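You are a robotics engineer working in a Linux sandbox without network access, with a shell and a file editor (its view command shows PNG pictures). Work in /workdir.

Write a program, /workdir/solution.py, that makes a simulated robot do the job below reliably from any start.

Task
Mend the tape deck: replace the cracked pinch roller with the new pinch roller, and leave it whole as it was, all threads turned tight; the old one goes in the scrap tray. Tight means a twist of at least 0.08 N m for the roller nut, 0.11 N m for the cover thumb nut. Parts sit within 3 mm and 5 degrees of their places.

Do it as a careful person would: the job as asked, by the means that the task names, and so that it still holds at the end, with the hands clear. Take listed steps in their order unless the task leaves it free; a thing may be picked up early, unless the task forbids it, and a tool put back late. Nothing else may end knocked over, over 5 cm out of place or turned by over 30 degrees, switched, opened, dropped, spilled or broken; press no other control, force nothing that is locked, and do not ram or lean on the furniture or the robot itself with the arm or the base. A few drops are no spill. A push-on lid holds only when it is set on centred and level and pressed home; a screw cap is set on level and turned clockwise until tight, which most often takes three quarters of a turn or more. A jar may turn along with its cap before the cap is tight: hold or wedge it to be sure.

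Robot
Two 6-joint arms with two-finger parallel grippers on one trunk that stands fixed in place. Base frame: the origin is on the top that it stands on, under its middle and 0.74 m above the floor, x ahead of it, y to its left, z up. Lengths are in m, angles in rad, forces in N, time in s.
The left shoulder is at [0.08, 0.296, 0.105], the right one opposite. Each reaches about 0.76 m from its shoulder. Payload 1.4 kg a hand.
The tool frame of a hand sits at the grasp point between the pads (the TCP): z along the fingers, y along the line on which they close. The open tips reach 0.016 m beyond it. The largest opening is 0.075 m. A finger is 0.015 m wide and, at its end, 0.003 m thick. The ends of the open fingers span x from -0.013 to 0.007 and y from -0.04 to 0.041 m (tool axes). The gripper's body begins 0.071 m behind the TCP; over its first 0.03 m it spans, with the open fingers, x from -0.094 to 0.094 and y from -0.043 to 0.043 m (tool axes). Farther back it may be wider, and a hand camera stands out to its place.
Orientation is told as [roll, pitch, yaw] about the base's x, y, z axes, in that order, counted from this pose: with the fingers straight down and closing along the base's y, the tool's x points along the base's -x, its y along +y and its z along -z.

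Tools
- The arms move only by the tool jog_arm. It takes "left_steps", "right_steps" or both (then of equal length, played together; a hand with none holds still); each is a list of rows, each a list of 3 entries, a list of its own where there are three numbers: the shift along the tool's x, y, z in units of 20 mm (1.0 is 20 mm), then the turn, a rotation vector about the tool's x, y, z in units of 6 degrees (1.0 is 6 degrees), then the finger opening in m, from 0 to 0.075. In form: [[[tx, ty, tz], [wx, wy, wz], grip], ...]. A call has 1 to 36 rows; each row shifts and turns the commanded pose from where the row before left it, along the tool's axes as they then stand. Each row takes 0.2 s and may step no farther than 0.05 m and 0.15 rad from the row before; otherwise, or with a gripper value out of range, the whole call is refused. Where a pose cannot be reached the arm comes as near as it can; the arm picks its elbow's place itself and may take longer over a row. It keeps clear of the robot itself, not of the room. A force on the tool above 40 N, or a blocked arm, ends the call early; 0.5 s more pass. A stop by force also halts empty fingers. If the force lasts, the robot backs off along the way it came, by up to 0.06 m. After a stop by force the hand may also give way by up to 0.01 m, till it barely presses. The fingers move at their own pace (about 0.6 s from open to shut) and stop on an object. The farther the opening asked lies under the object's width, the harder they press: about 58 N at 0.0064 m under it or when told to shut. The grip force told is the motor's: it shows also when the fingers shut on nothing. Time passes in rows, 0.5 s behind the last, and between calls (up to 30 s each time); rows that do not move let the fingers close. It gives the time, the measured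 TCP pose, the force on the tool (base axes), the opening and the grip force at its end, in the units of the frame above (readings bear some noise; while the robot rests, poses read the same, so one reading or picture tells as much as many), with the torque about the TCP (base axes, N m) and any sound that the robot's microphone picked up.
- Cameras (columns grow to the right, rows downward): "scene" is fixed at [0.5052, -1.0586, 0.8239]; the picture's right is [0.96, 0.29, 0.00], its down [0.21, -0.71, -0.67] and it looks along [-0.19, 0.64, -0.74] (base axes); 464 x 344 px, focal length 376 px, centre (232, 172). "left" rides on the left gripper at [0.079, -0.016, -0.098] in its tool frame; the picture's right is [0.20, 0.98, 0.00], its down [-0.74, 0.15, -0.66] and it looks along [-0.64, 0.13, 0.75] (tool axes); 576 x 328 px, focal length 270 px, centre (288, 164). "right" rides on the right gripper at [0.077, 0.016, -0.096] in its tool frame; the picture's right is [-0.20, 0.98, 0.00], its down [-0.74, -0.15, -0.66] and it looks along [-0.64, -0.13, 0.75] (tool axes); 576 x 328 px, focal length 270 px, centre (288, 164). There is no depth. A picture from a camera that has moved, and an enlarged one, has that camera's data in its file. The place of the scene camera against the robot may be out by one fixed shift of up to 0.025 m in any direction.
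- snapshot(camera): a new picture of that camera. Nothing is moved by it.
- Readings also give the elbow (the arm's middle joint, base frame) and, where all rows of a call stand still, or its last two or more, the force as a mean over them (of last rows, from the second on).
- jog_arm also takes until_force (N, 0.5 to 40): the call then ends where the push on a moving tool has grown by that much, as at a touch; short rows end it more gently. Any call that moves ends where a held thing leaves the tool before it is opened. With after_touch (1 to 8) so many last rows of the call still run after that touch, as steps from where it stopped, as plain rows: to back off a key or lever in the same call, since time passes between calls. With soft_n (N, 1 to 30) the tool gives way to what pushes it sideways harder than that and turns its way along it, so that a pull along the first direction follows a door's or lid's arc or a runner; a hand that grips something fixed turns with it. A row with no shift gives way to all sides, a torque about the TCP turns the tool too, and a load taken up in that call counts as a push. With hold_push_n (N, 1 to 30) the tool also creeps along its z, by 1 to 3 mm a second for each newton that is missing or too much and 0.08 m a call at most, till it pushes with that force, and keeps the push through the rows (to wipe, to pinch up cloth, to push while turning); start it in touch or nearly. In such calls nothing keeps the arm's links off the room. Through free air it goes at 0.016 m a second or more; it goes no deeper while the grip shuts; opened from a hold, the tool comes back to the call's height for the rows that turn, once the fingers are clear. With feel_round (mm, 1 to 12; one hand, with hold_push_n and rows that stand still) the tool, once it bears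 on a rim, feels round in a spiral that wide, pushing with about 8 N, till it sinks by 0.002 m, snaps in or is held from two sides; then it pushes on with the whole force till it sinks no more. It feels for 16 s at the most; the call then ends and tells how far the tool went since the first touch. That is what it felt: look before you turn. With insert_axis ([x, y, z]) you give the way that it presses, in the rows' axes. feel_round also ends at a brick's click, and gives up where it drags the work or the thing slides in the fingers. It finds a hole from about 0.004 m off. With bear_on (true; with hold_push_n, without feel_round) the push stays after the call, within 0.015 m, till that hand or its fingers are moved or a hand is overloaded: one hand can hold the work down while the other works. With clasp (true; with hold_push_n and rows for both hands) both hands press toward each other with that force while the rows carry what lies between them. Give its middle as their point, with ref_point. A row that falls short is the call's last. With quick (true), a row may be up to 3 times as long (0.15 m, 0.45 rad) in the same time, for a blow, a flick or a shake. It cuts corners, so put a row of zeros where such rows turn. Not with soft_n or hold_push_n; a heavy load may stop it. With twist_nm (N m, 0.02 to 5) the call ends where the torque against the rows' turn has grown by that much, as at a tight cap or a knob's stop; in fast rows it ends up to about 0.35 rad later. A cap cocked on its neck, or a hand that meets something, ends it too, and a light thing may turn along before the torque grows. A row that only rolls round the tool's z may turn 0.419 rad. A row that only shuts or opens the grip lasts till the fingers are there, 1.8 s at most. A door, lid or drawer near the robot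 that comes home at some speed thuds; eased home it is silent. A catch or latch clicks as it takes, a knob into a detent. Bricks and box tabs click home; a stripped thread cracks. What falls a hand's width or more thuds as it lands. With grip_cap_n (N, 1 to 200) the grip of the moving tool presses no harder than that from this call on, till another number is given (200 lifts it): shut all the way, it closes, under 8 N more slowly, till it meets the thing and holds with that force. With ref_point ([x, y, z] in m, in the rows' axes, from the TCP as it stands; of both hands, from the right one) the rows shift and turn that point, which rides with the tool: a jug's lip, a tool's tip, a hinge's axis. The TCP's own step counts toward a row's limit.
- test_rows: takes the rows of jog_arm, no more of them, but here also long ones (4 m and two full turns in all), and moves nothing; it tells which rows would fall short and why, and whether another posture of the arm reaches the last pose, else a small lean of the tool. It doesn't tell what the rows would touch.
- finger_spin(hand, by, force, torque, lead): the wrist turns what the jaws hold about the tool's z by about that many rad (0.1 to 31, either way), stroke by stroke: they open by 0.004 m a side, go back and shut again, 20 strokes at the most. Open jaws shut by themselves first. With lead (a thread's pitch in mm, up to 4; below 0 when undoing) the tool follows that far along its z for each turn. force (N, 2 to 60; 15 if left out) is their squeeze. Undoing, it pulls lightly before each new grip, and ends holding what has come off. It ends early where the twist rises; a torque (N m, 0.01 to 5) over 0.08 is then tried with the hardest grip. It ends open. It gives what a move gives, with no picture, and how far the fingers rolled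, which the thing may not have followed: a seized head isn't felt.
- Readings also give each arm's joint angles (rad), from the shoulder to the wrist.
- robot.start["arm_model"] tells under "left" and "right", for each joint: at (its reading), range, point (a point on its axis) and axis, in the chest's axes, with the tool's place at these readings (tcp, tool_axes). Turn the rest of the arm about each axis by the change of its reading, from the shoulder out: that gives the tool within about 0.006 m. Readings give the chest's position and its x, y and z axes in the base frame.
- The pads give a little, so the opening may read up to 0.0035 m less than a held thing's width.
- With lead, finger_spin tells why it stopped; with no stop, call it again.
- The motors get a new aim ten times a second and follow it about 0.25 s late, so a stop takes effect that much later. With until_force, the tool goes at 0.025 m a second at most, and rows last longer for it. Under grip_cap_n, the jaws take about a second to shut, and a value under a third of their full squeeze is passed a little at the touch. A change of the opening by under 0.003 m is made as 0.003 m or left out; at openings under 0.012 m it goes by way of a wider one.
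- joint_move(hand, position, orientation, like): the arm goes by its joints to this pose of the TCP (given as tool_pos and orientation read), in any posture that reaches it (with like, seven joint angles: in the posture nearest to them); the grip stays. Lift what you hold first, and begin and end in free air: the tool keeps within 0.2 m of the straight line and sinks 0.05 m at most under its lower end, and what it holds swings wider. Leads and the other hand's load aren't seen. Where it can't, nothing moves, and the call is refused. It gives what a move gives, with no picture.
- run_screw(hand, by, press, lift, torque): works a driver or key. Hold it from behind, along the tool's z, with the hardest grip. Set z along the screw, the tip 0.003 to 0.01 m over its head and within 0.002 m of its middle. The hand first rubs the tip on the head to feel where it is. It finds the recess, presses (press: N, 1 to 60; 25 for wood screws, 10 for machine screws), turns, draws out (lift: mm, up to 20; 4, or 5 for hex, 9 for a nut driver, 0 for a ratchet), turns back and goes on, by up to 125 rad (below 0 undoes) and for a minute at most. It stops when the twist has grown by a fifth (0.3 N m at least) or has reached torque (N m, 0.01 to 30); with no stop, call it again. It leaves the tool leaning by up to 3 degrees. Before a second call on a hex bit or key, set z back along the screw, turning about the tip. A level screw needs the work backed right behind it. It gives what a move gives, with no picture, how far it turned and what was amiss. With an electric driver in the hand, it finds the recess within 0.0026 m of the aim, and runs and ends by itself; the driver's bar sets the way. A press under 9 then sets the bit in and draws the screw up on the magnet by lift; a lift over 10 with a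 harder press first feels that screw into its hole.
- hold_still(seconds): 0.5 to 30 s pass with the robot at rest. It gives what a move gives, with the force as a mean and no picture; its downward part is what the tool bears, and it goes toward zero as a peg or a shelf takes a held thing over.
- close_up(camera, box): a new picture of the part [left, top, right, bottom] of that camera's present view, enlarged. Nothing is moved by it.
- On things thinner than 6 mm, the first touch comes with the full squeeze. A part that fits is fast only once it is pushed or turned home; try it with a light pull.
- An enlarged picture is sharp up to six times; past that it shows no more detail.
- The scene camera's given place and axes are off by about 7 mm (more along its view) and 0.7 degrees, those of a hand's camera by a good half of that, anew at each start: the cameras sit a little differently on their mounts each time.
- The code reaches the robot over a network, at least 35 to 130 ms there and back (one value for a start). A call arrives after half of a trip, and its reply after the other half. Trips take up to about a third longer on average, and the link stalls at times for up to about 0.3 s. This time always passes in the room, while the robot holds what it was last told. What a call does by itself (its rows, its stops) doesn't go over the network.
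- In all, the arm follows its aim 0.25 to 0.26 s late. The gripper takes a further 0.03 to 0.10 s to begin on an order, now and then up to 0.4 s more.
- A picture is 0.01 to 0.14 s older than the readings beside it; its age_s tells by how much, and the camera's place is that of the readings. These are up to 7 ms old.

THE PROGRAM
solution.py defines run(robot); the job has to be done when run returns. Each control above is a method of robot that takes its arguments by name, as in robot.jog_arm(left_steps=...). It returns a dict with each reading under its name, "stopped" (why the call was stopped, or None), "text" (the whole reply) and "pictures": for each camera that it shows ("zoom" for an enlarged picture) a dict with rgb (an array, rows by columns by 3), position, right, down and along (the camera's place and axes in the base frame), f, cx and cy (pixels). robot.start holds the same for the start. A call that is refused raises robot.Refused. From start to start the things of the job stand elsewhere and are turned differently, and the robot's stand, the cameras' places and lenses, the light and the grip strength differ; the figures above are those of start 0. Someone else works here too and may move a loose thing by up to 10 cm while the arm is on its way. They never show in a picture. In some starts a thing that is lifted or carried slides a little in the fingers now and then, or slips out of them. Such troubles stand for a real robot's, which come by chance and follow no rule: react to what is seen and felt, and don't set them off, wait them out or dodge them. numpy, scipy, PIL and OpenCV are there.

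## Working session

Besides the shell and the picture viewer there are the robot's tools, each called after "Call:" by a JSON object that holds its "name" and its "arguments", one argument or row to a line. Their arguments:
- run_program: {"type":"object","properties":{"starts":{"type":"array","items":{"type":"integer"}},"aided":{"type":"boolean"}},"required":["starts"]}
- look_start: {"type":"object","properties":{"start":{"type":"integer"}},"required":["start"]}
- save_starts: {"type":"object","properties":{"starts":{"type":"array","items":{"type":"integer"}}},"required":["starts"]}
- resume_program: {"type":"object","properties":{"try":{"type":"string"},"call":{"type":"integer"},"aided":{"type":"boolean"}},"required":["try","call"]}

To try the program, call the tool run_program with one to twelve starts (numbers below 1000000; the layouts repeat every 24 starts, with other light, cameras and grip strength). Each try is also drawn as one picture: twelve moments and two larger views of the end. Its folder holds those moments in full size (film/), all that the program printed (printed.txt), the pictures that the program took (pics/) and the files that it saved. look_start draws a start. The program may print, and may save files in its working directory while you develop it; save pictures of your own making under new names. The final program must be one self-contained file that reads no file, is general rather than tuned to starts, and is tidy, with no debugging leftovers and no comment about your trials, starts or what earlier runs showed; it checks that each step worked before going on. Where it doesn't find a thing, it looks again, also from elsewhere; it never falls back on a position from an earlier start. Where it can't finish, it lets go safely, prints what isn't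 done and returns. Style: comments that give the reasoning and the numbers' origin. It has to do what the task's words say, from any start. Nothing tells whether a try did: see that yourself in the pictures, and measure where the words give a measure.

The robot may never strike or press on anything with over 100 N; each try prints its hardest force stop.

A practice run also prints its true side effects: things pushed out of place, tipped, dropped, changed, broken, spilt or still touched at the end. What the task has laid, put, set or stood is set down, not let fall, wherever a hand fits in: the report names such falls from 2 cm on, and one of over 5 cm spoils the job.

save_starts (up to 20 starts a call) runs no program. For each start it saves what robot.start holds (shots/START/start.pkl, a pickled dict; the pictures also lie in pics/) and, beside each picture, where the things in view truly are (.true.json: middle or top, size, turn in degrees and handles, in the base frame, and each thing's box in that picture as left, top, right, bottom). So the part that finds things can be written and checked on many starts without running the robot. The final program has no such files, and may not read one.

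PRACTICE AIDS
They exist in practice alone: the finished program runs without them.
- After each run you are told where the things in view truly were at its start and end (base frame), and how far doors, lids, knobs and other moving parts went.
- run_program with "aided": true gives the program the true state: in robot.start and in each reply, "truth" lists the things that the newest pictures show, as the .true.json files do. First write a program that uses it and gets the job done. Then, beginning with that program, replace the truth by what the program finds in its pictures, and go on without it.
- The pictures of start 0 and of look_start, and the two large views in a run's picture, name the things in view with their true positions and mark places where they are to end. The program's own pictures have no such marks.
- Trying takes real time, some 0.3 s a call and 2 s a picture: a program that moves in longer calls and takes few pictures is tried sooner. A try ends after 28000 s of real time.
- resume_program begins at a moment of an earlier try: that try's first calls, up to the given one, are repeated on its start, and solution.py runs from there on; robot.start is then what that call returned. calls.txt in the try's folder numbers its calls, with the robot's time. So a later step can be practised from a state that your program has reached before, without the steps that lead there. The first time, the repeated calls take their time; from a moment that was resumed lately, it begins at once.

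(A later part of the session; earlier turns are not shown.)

View /workdir/tmp/a.png

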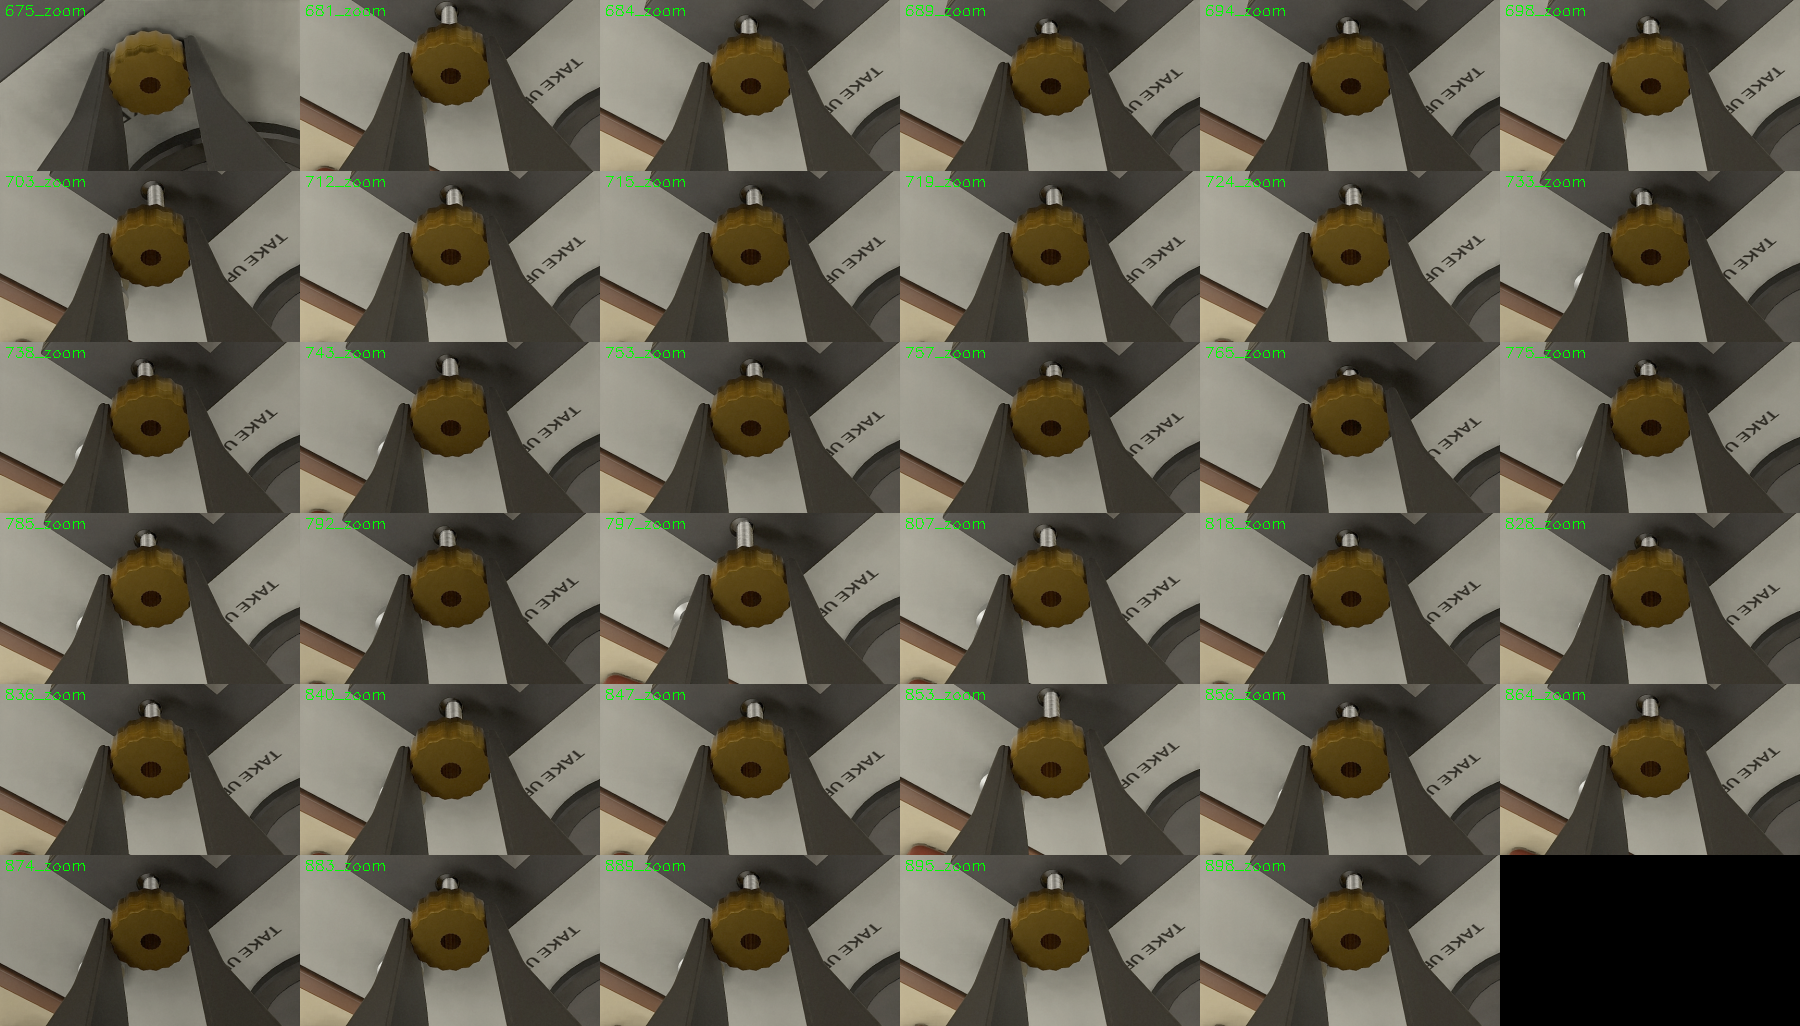

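View /workdir/tmp/b.png

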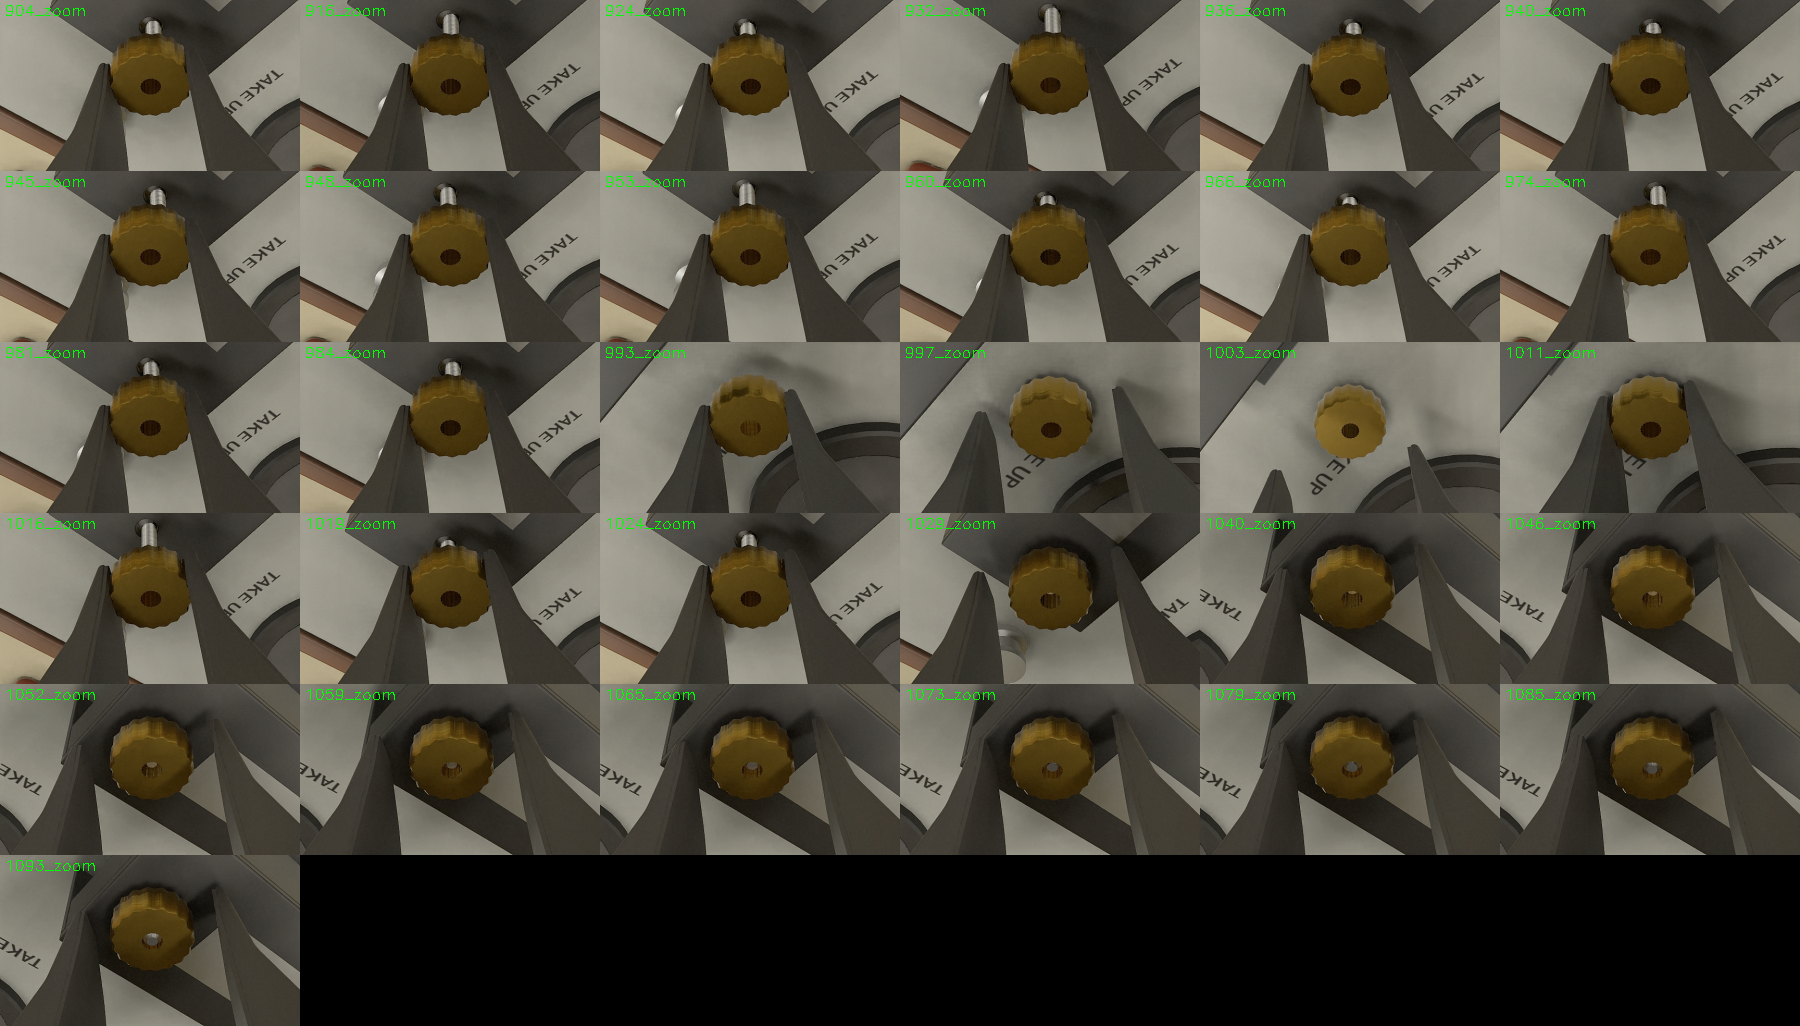

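View /workdir/tmp/c.png

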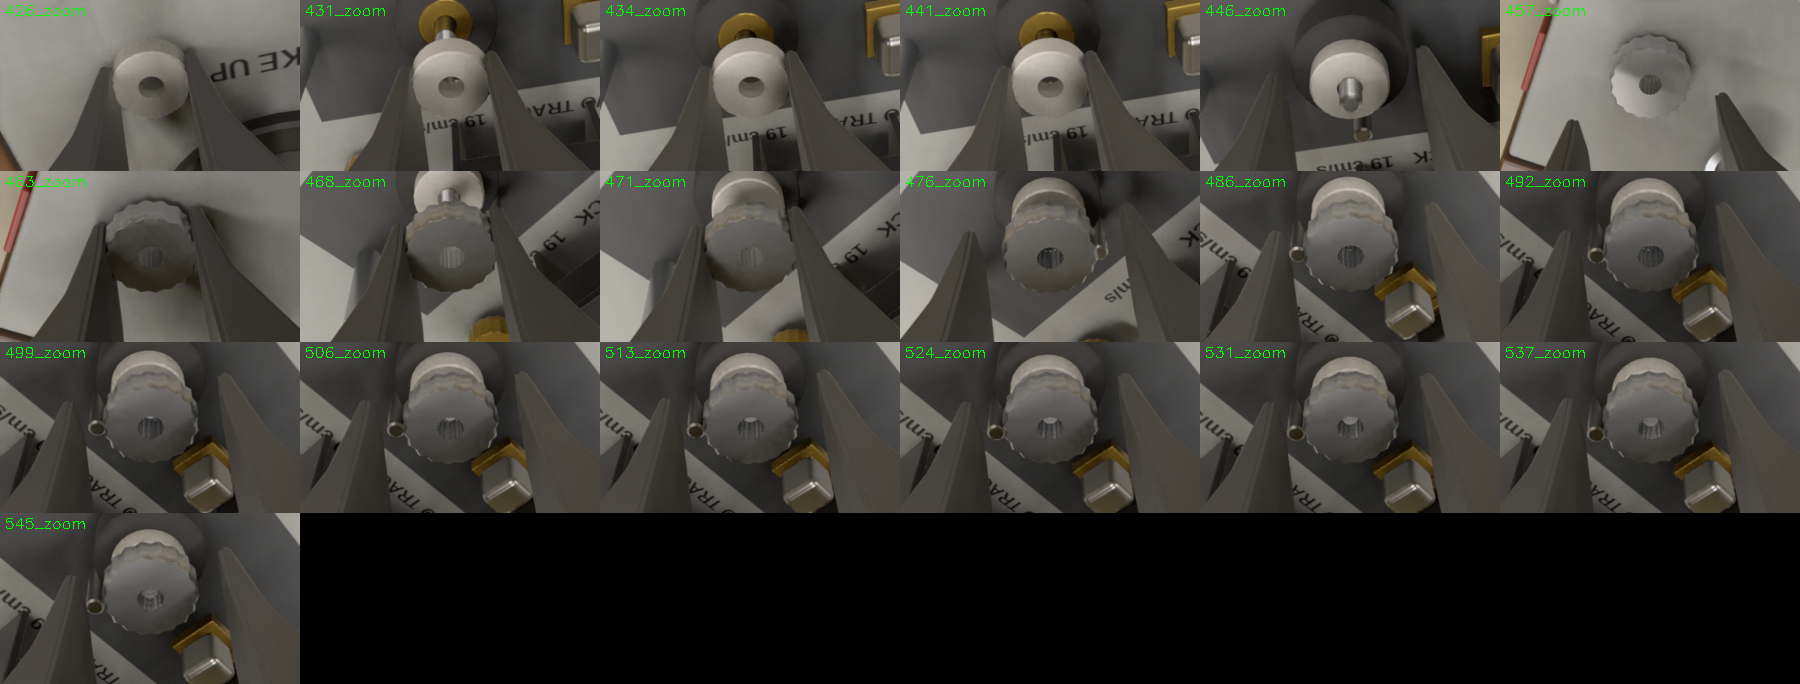

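```bash
cd /workdir && python3 -c "
import cv2,numpy as np
ims=[cv2.imread('runs/033_start111/pics/%03d_right.png'%n) for n in (8,11,14,16,19,21)]
cv2.imwrite('tmp/a.png',np.vstack([np.hstack(ims[:3]),np.hstack(ims[3:])]))"; cat src/20_edges.py | sed -n 1,200p
```

```text
# ---------------------------------------------------------------- fitting outlines to pictures
# An outline is an array with a row per sample: point, tangent, outward direction and
# polarity (+1: brighter outside, -1: darker outside, 0: either).

def line(a, b, outward, count, polarity):
    a, b = np.array(a) * MM, np.array(b) * MM
    share = 0.03 + 0.94 * (np.arange(count) + 0.5) / count
    fixed = np.r_[(b - a) / np.linalg.norm(b - a), outward, polarity]
    return np.c_[a + share[:, None] * (b - a), np.tile(fixed, (count, 1))]


def circle(centre, radius, count, polarity):
    angle = (np.arange(count) + 0.5) * 2 * np.pi / count
    out = np.c_[np.cos(angle), np.sin(angle), 0 * angle]
    return np.c_[(np.array(centre) + radius * out) * MM, np.cross([0, 0, 1], out), out, np.full(count, polarity)]


def rectangle(x0, x1, y0, y1, z, spacing, polarity):
    nx, ny = int((x1 - x0) / spacing), int((y1 - y0) / spacing)
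    return np.vstack([line((x0, y0, z), (x1, y0, z), (0, -1, 0), nx, polarity),
                      line((x0, y1, z), (x1, y1, z), (0, 1, 0), nx, polarity),
                      line((x0, y0, z), (x0, y1, z), (-1, 0, 0), ny, polarity),
                      line((x1, y0, z), (x1, y1, z), (1, 0, 0), ny, polarity)])


def facing(outline, eye):
    """Which samples lie on a side that is turned towards the eye."""
    return np.sum(outline[:, 6:9] * (eye - outline[:, :3]), axis=1) > 0


def box(x0, x1, y0, y1, z0, z1):
    return np.array([(x, y, z) for x in (x0, x1) for y in (y0, y1) for z in (z0, z1)]) * MM


def drum(x, y, radius, z0, z1):
    return np.vstack([circle((x, y, z), radius, 12, 0)[:, :3] for z in (z0, z1)])


class Picture:
    """A picture with its lens. A view is the pose of some thing in the camera's axes."""

    def __init__(self, data):
        self.rgb = data['rgb']
        self.size = np.array(self.rgb.shape[1::-1])
        self.focal = data['f']
        self.centre = np.array([data['cx'], data['cy']]) - 0.5      # pixel centres are whole numbers here
        axes = np.array([data['right'], data['down'], data['along']]).T
        self.camera = frame(data['position'], Rotation.from_matrix(axes).as_matrix())
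        # A lens blurs light, not grey values: edges lie true only once the gamma is undone.
        self.light = cv2.GaussianBlur((self.rgb.astype(np.float32) / 255) ** 2.2, (0, 0), 0.7)

    def project(self, view, points):
        seen = apply(view, points)
        return self.focal * seen[..., :2] / np.maximum(seen[..., 2:], 0.005) + self.centre

    def mask(self, view, solids, margin=3):
        """The pixels that convex solids (arrays of corners) cover."""
        covered = np.zeros(self.rgb.shape[:2], np.uint8)
        for corners in solids:
            if apply(view, corners)[:, 2].min() > 0.005:
                hull = cv2.convexHull(np.round(self.project(view, corners)).astype(np.int32))
                cv2.fillConvexPoly(covered, hull, 1)
                cv2.polylines(covered, [hull], True, 1, 2 * margin)
        return covered > 0

    def shows(self, view, points, hidden=None):
        pixels = np.round(self.project(view, points)).astype(int)
        inside = np.all((pixels > 3) & (pixels < self.size - 4), axis=1) & (apply(view, points)[:, 2] > 0.02)
        if hidden is not None:
            inside[inside] = ~hidden[pixels[inside, 1], pixels[inside, 0]]
        return inside

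    def normals(self, view, outline):
        """The samples' pixels and their outward normals in the picture."""
        pixels = self.project(view, outline[:, :3])
        along = self.project(view, outline[:, :3] + 1e-4 * outline[:, 3:6]) - pixels
        out = self.project(view, outline[:, :3] + 1e-4 * outline[:, 6:9]) - pixels
        normals = along[:, ::-1] * [1, -1] / (np.linalg.norm(along, axis=1, keepdims=True) + 1e-12)
        return pixels, normals * np.where(np.sum(normals * out, axis=1) < 0, -1, 1)[:, None]

    def sample(self, image, pixels):
        pixels = pixels.astype(np.float32)
        return cv2.remap(image, pixels[..., 0], pixels[..., 1], cv2.INTER_LINEAR, borderMode=cv2.BORDER_REPLICATE)

    def edges(self, pixels, normals, polarity, reach):
        """Offset along each normal to the best edge within reach, and its contrast in grey values."""
        offsets = np.arange(-reach - 1.5, reach + 1.51, 0.5)
        grid = pixels[:, None] + offsets[None, :, None] * normals[:, None]
        side = (normals[:, ::-1] * [1, -1])[:, None]
        profile = sum(self.sample(self.light, grid + k * side) for k in (-1.5, 0, 1.5)) / 3
        rise, offsets = profile[:, 4:] - profile[:, :-4], offsets[2:-2]
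        slope = np.where(polarity[:, None] * rise.sum(2) < 0, 0, np.linalg.norm(rise, axis=2))
        brightness = (profile[:, 4:] + profile[:, :-4]).mean(2) / 2 + 0.01
        contrast = (slope * 255 / 2.2 * brightness ** (1 / 2.2 - 1))[:, 1:-1]
        contrast *= (slope[:, 1:-1] >= slope[:, :-2]) & (slope[:, 1:-1] >= slope[:, 2:])
        best = np.argmax(contrast * (1 - 0.5 * (offsets[1:-1] / (reach + 1)) ** 2), axis=1)
        rows = np.arange(len(best))
        a, b, c = (slope[rows, best + k] for k in range(3))
        peak = np.clip(0.5 * (a - c) / np.minimum(a - 2 * b + c, -1e-9), -1, 1)
        return offsets[best + 1] + 0.5 * peak, contrast[rows, best]


class Fit:
    """Moves a body, by edges in a picture, from a guessed pose to its true one.

    world is the view of the frame in which the pose counts; outline(view) gives the body's
    visible samples; spread is how far the guess may be out (x, y, z and three turns).
    """

    def __init__(self, picture, world, guess, outline, spread, reaches, least_contrast=10):
        self.pose, self.share, self.count = guess, 0.0, 0
        prior = np.diag(1 / np.asarray(spread, float) ** 2)
        for reach in reaches:
            samples = outline(world @ self.pose)
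            if len(samples) < 6:
                self.share, self.count = 0.0, 0
                return
            pixels, normals = picture.normals(world @ self.pose, samples)
            offsets, contrast = picture.edges(pixels, normals, samples[:, 9], reach)
            found = contrast > least_contrast
            goals, normals, points = (pixels + offsets[:, None] * normals)[found], normals[found], samples[found, :3]
            scale = max(reach / 5, 0.3)
            for _ in range(5):
                seen = apply(world @ self.pose, points)
                misses = np.sum((goals - picture.project(world @ self.pose, points)) * normals, axis=1)
                pull = np.c_[normals, -np.sum(normals * seen[:, :2], axis=1) / seen[:, 2]]
                pull = (pull * picture.focal / seen[:, 2:]) @ world[:3, :3]
                jacobian = np.c_[pull, np.cross(points @ self.pose[:3, :3].T, pull)]
                # Cauchy weights; neighbouring samples err alike, so each counts for a quarter.
                weighted = jacobian.T / (4 * (scale ** 2 + misses ** 2))
                step = np.linalg.solve(weighted @ jacobian + prior,
                                       weighted @ misses - prior @ difference(self.pose, guess))
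                self.pose = nudged(self.pose, step)
            self.count = int(np.sum(np.abs(misses) < 2.5 * scale))
            self.share = self.count / len(samples)


class TopView:
    """A picture redrawn as seen from above, on the level plane through centre, for searching."""

    def __init__(self, picture, view, centre, reach, cell, hidden=None):
        steps = np.arange(-reach, reach + cell / 2, cell)
        self.centre, self.cell, self.eye = centre, cell, inverse(view)[:3, 3]
        self.points = centre + np.stack(np.meshgrid(steps, steps, [0]), -1)[:, :, 0]
        seen = picture.shows(view, self.points.reshape(-1, 3), hidden).reshape(self.points.shape[:2])
        self.seen = cv2.erode(seen.astype(np.uint8), np.ones((3, 3), np.uint8)) > 0
        pixels_a_cell = cell * picture.focal / np.linalg.norm(apply(view, centre))
        smooth = cv2.GaussianBlur(picture.rgb.astype(np.float32), (0, 0), max(0.4 * pixels_a_cell, 0.4))
        self.colour = picture.sample(smooth, picture.project(view, self.points))

    @cached_property
    def edge_maps(self):
        """The edges' direction as a doubled angle, of about unit length wherever the colour changes."""
        colour = cv2.GaussianBlur(np.log(self.colour + 20), (0, 0), 0.8)
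        dy, dx = np.gradient(colour, axis=(0, 1))
        scale = self.seen / (np.sum(dx * dx + dy * dy, axis=2) + 0.001)
        return np.dstack([np.sum(dx * dx - dy * dy, axis=2) * scale, np.sum(2 * dx * dy, axis=2) * scale])

    def scores(self, maps, points, weights):
        """For each place, the mean of the maps at the points about it, times their weights."""
        cells = np.round(points[:, :2] / self.cell).astype(int)
        half = np.abs(cells).max()
        kernel = np.zeros((2 * half + 1, 2 * half + 1, maps.shape[2]), np.float32)
        np.add.at(kernel, (cells[:, 1] + half, cells[:, 0] + half), weights / len(points))
        return sum(cv2.filter2D(maps[..., k].astype(np.float32), -1, kernel[..., k], borderType=cv2.BORDER_CONSTANT)
                   for k in range(maps.shape[2]))

    def best(self, score_map, yaws, allowed=True):
        """The level pose, among the yaws and allowed places, where score_map(pose) is highest."""
        best = (-np.inf, None)
        for yaw in yaws:
            scores = np.where(allowed, score_map(level((0, 0, 0), yaw)), -1)
            if scores.max() > best[0]:
                best = (scores.max(), level(self.points.reshape(-1, 3)[scores.argmax()], yaw))
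        return best

    def find(self, outline, yaws=(0,), allowed=True):
        """The score, 1 at the most, and the pose at which a flat outline lies best on the edges."""
        def score_map(pose):
            x, y, _ = apply(pose, outline[:, 6:9]).T
            return self.scores(self.edge_maps, apply(pose, outline[:, :3]), np.c_[x * x - y * y, 2 * x * y])

        return self.best(score_map, yaws, allowed)

    def find_body(self, outline, pose, allowed):
        """The same for a body that is shifted a little from a pose near the centre: its outline is cast on
        the plane as the eye sees it. A mere straight edge scores nothing."""
        rays = (apply(pose, outline[:, :3] + step * outline[:, 3:6]) - self.eye for step in (0, 1e-4))
        points, ahead = (self.eye - self.centre + ray * (self.centre - self.eye)[2] / ray[:, 2:] for ray in rays)
        x, y, _ = (ahead - points).T / np.linalg.norm(ahead - points, axis=1)
        weights = np.c_[y * y - x * x, -2 * x * y]
        scores = self.scores(self.edge_maps, points, weights - weights.mean(0))
        score, place = self.best(lambda _: scores, (0,), allowed)
        return score, frame(place[:3, 3] - self.centre) @ pose
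```

View /workdir/tmp/a.png

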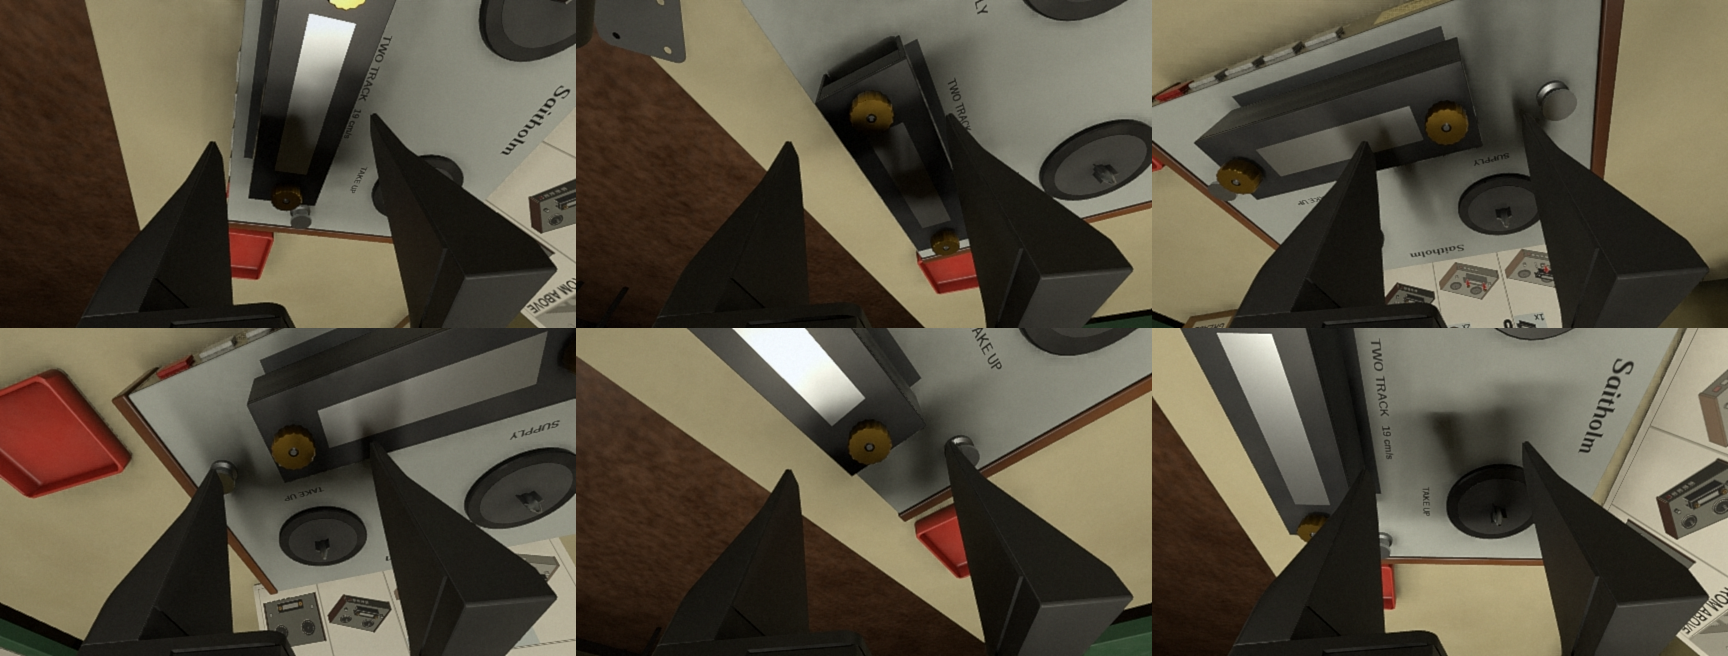

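```bash
cd /workdir && cat src/40_arm.py
```

```text
# ---------------------------------------------------------------- the arm

class Arm:
    """Moves the right hand to true poses, given in the deck frame.

    The motors' readings are out by a fixed angle at each joint. These angles and the deck's
    place are fitted to the hand poses seen in pictures; what is left over at the latest
    picture is added as a local correction.
    """
    ROW = 0.2
    # The soft wrist joints follow their command this much later than the big ones (s).
    DELAY = np.array([0, 0, 0, 0.14, 0.14, 0.14])
    STIFFNESS = np.array([80, 80, 80, 10, 10, 10])      # N m a radian, from pushes on the deck
    MARGIN = 0.035          # room at a joint's end for the command to lead the joint
    # The elbow is straight at 0.25 rad. Kept bent, it also keeps the upper arm off the deck's studs.
    LEAST_BEND = 0.8

    def __init__(self, robot):
        self.robot = robot
        self.kinematics = Kinematics(robot.start)
        self.offsets = np.zeros(6)
        self.deck = np.eye(4)
        self.correction = np.zeros(6)
        self.sightings = []
        self.take(robot.start)
        self.command = self.joints.copy()
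        self.goal = self.joints.copy()
        self.grip = min(self.opening, WIDE)
        self.adrift = False
        self.sticking = np.array([1.4, 1.2, 1.4, 1.3, 1.7, 1.5])     # in units of the sliding friction

    def take(self, reply):
        """Keeps a reply's readings. Angles read to 0.1 degree only, so the place is matched exactly."""
        self.reading = reply
        self.opening = reply['right_width']
        rough = np.array(reply['right_joint angles'])[Kinematics.JOINTS]
        self.joints = self.kinematics.solve(read_pose(reply), rough, rough - 0.02, rough + 0.02)
        return reply

    def model(self, joints):
        return inverse(self.deck) @ self.kinematics.pose(joints + self.offsets)

    def pose(self, joints=None):
        return nudged(self.model(self.joints if joints is None else joints), self.correction)

    def joints_for(self, pose, near=None):
        """The joints' ranges hold both for their readings and for their true angles."""
        low = self.kinematics.low + np.maximum(self.MARGIN + self.offsets, 0.01)
        high = self.kinematics.high - np.maximum(self.MARGIN - self.offsets, 0.01)
        low[2] = self.LEAST_BEND
        near = self.goal if near is None else near
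        target = self.deck @ nudged(pose, -self.correction)
        return self.kinematics.solve(target, near + self.offsets, low, high) - self.offsets

    def reached(self, pose):
        """The pose that the hand would truly take for this one."""
        point = pose[:3, 3]
        halfway = self.easy_yaw(point) + wrapped(yaw_of(pose) - self.easy_yaw(point)) / 2
        return self.pose(self.joints_for(pose, self.joints_for(upright(point, halfway))))

    def reaches(self, pose):
        return np.linalg.norm(difference(self.reached(pose), pose)[3:]) < 2 * DEG

    def shoulder(self):
        return apply(inverse(self.deck), self.kinematics.points[0])

    def reach(self):
        return np.linalg.norm((self.pose(self.goal)[:3, 3] - self.shoulder())[:2])

    def easy_yaw(self, point):
        """The yaw at which the wrist's roll is in the middle of its range: away from the shoulder."""
        away = point - self.shoulder()
        return np.arctan2(away[1], away[0])

    def roll_range(self, point):
        """The lowest and highest yaw at which the hand can stand upright on the point."""
        ends = []
        for step in (-3 * DEG, 3 * DEG):
            yaw, joints = self.easy_yaw(point), self.goal
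            while abs(yaw - self.easy_yaw(point)) < 130 * DEG:
                pose = upright(point, yaw + step)
                joints = self.joints_for(pose, joints)
                if abs(difference(self.pose(joints), pose)[5]) > 0.5 * DEG:
                    break
                yaw += step
            ends.append(yaw)
        return ends

    def friction(self):
        """How far each joint trails its command while it slides (rad), from ramps up and down.
        The shoulder's friction grows with its load, that is with the arm's reach."""
        return np.array([7, 2.5 + 58 * self.reach(), 15, 10.5, 11, 11]) * 1e-3

    def learn(self, seen, refit):
        """Takes in the hand's true pose as a picture showed it."""
        if refit:
            self.sightings.append((self.joints, seen))
            start = self.deck

            def misses(x):
                deck = nudged(start, np.r_[x[6:9], 0, 0, x[9]])
                rows = [difference(deck @ pose, self.kinematics.pose(joints + x[:6]))
                        for joints, pose in self.sightings]
                # Good to 0.5 mm and 0.2 degrees; the big joints are seldom out by over a degree.
                return np.r_[(np.array(rows) / np.repeat([0.5 * MM, 0.2 * DEG], 3)).ravel(),
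                             x[:6] / (np.array([1, 0.5, 0.5, 3, 3, 3]) * DEG)]

            x = least_squares(misses, np.r_[self.offsets, np.zeros(4)], x_scale=0.01, loss='soft_l1',
                              f_scale=2, max_nfev=8).x
            self.offsets, self.deck = x[:6], nudged(start, np.r_[x[6:9], 0, 0, x[9]])
        self.correction = difference(seen, self.model(self.joints))

    def rows(self, commands):
        """Joint commands as relative tool steps, and whether they need quick rows."""
        rows, last, longest = [], self.kinematics.pose(self.command), 0
        for joints in commands:
            pose = self.kinematics.pose(joints)
            step = inverse(last) @ pose
            shift, spin = step[:3, 3], turn_vector(step)
            # A plain row may step 0.05 m and 0.15 rad, a quick one three times as far.
            length = max(np.linalg.norm(shift) / 0.049, np.linalg.norm(spin) / 0.148)
            parts = int(length / 3) + 1
            for k in range(parts):
                rows.append([(turn(-spin * k / parts) @ shift / parts / 0.02).tolist(),
                             (spin / parts / (6 * DEG)).tolist(), float(self.grip)])
            last, longest = pose, max(longest, length)
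        return rows, longest > 1

    def leeway(self, poses):
        """The robot keeps well clear of its own body. This is how far it would let the hand stray
        at the end of a way through the poses, in steps of 4 mm; under zero if it would not get there."""
        path = self.path(poses, 0.1, 0.42)
        count = len(self.rows(path)[0])
        strays = [self.joints_for(nudged(poses[-1], size * MM * way), path[-1])
                  for size in (4, 8) for way in np.vstack([np.eye(6)[:2], -np.eye(6)[:3]])]
        text = self.robot.test_rows(right_steps=self.rows([*path, *strays])[0][:36])['text']
        short = re.search(r'fall short: row (\d+)', text)
        return 4 * MM * ((int(short[1]) - 1 - count) // 5 if short else 2)

    def play(self, commands, **options):
        """Sends joint commands, one a row. Tells whether all were played."""
        commands = np.clip(commands, self.kinematics.low + 0.012, self.kinematics.high - 0.012)
        rows, quick = self.rows(commands)
        self.command = commands[-1]
        if quick:
            options['quick'] = True
        for first in range(0, len(rows), 36):
            reply = self.take(self.robot.jog_arm(right_steps=rows[first:first + 36], **options))
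            if reply['stopped'] or 'short by' in reply['text']:
                # The robot has put its command where the hand is, to within the friction.
                self.command, self.goal, self.adrift = self.joints.copy(), self.joints.copy(), True
                return False
        return True

    def regain(self):
        """After a stop, in free air: shaking brings the joints onto the robot's true command."""
        if self.adrift:
            self.adrift = False
            sizes = np.linspace(2.8, 1.4, 10) * (-1) ** np.arange(10)
            self.play([*(self.command + size * self.friction() for size in sizes), self.command])
            self.command, self.goal = self.joints.copy(), self.joints.copy()

    def path(self, poses, pace, spin):
        """Joints along straight lines through the poses, a row every pace (m) or spin (rad),
        and every 25 mm of height."""
        stops = [self.pose(self.goal)]
        for pose in poses:
            rolls = [wrapped(yaw_of(p) - self.easy_yaw(p[:3, 3])) for p in (stops[-1], pose)]
            if abs(rolls[1] - rolls[0]) > 140 * DEG:        # the short way round may lead past the roll's end
                middle = (stops[-1][:3, 3] + pose[:3, 3]) / 2
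                stops.append(upright(middle, self.easy_yaw(middle) + np.mean(rolls)))
            stops.append(pose)
        joints, path = self.goal, []
        for last, pose in zip(stops, stops[1:]):
            step = difference(pose, last)
            count = 1 + int(max(np.linalg.norm(step[:3]) / pace, np.linalg.norm(step[3:]) / spin, abs(step[2]) / 0.025))
            for k in range(1, count + 1):
                joints = self.joints_for(nudged(last, step * k / count), joints)
                path.append(joints)

    def follow(self, path, dither=0.0, press=0.0, **options):
        """Runs along a joint path. Each command leads its joint by its friction and its delay.
        A dither, in units of the friction, keeps a part from jamming on its pin; press is a
        downward force (N) that the joints keep up on the way."""
        self.goal = path[-1]
        friction = self.friction()
        lead = np.clip(self.command - self.joints, -friction, friction)
        path = np.vstack([self.joints, path, path[-1], path[-1]])
        commands = []
        for k in range(1, len(path) - 1):
            lead = np.clip(lead + friction * (path[k] - path[k - 1]) / 0.002, -friction, friction)
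            speed = (path[k + 1] - path[k - 1]) / (2 * self.ROW)
            load = -press * self.kinematics.forward(path[k] + self.offsets)[1][2] / self.STIFFNESS
            commands.append(path[k] + lead + load + self.DELAY * speed + dither * friction * (-1) ** k)
        return self.play([*commands, self.goal], **options)

    def move(self, *poses, pace=0.025, spin=0.22, **options):
        return self.follow(self.path(poses, pace, spin), **options)

    def recentre(self):
        """After a move in free air. My copy of the robot's command, summed up from relative
        rows, drifts by some mrad in a hundred calls; it shows in what the joints miss their goal by."""
        self.command = self.command + 0.3 * np.clip(self.joints - self.goal, -0.015, 0.015)

    def trim(self, target, held=np.eye(4), within=0.5 * MM, yaw_within=3 * DEG):
        """Brings the held frame onto the target's place and yaw, finer than friction lets a plain
        move: a pulse of one row slides a joint by half of what it exceeds its sticking by.
        Only shoulder and wrist are pulsed; what that tilts the hand is slight. A miss of over
        8 mm is not friction's doing, and is not pushed against."""
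        used, told, bias = [1, 3, 4, 5], [0, 1, 2, 5], np.zeros(6)
        slack = np.array([within, within, max(within, 1 * MM), yaw_within])
        for _ in range(8):
            pose = self.pose() @ held
            error = difference(target, pose)[told]
            if np.linalg.norm(error[:2]) < within and np.all(np.abs(error) < slack) or np.abs(error[:3]).max() > 8 * MM:
                return
            effect = np.array([difference(self.pose(self.joints + 1e-3 * axis) @ held, pose)[told] / 1e-3
                               for axis in np.eye(6)[used]]).T
            wanted, moved = np.zeros(6), np.zeros(6)
            wanted[used] = np.linalg.solve(effect, error * (np.abs(error) > [0, 0, 0.7, 0.7] * slack))
            wanted[used] *= np.linalg.norm(effect * wanted[used] / slack[:, None], axis=0) > 0.55
            self.goal = np.where(wanted != 0, self.joints + wanted, self.goal)
            sticking = self.sticking * self.friction() * np.sign(wanted)
            if not self.play([self.goal + sticking + np.clip(wanted, -0.02, 0.02), self.goal]):
                return
            # A pulse falls short where the joint sticks harder, or its command lies farther back.
            moved[used] = np.linalg.solve(effect, difference(self.pose() @ held, pose)[told])
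            short = 0.6 * np.clip(wanted - moved, -0.008, 0.008) * (wanted != 0)
            self.sticking = np.clip(self.sticking + 0.7 * short * np.sign(wanted) / self.friction(), 0.8, 2.4)
            short = np.clip(bias + short, -0.01, 0.01) - bias
            self.command, bias = self.command - short, bias + short
            log('    pulse', error * [1e3, 1e3, 1e3, 1 / DEG], wanted[used] * 1e3, moved[used] * 1e3, self.sticking[used].round(2).tolist())  # DEV

    def sinking(self, depth):
        """The joints that lower the hand by the shoulder alone. The hand works at about the
        shoulder's height, so this is nearly straight down, and no other joint's friction errs."""
        fall = (self.pose()[2, 3] - self.pose(self.joints + [0, 1e-3, 0, 0, 0, 0])[2, 3]) / 1e-3
        return self.joints + [0, depth / fall, 0, 0, 0, 0]

    def set_grip(self, opening, **options):
        self.grip = opening
        return self.play([self.command], **options)
```

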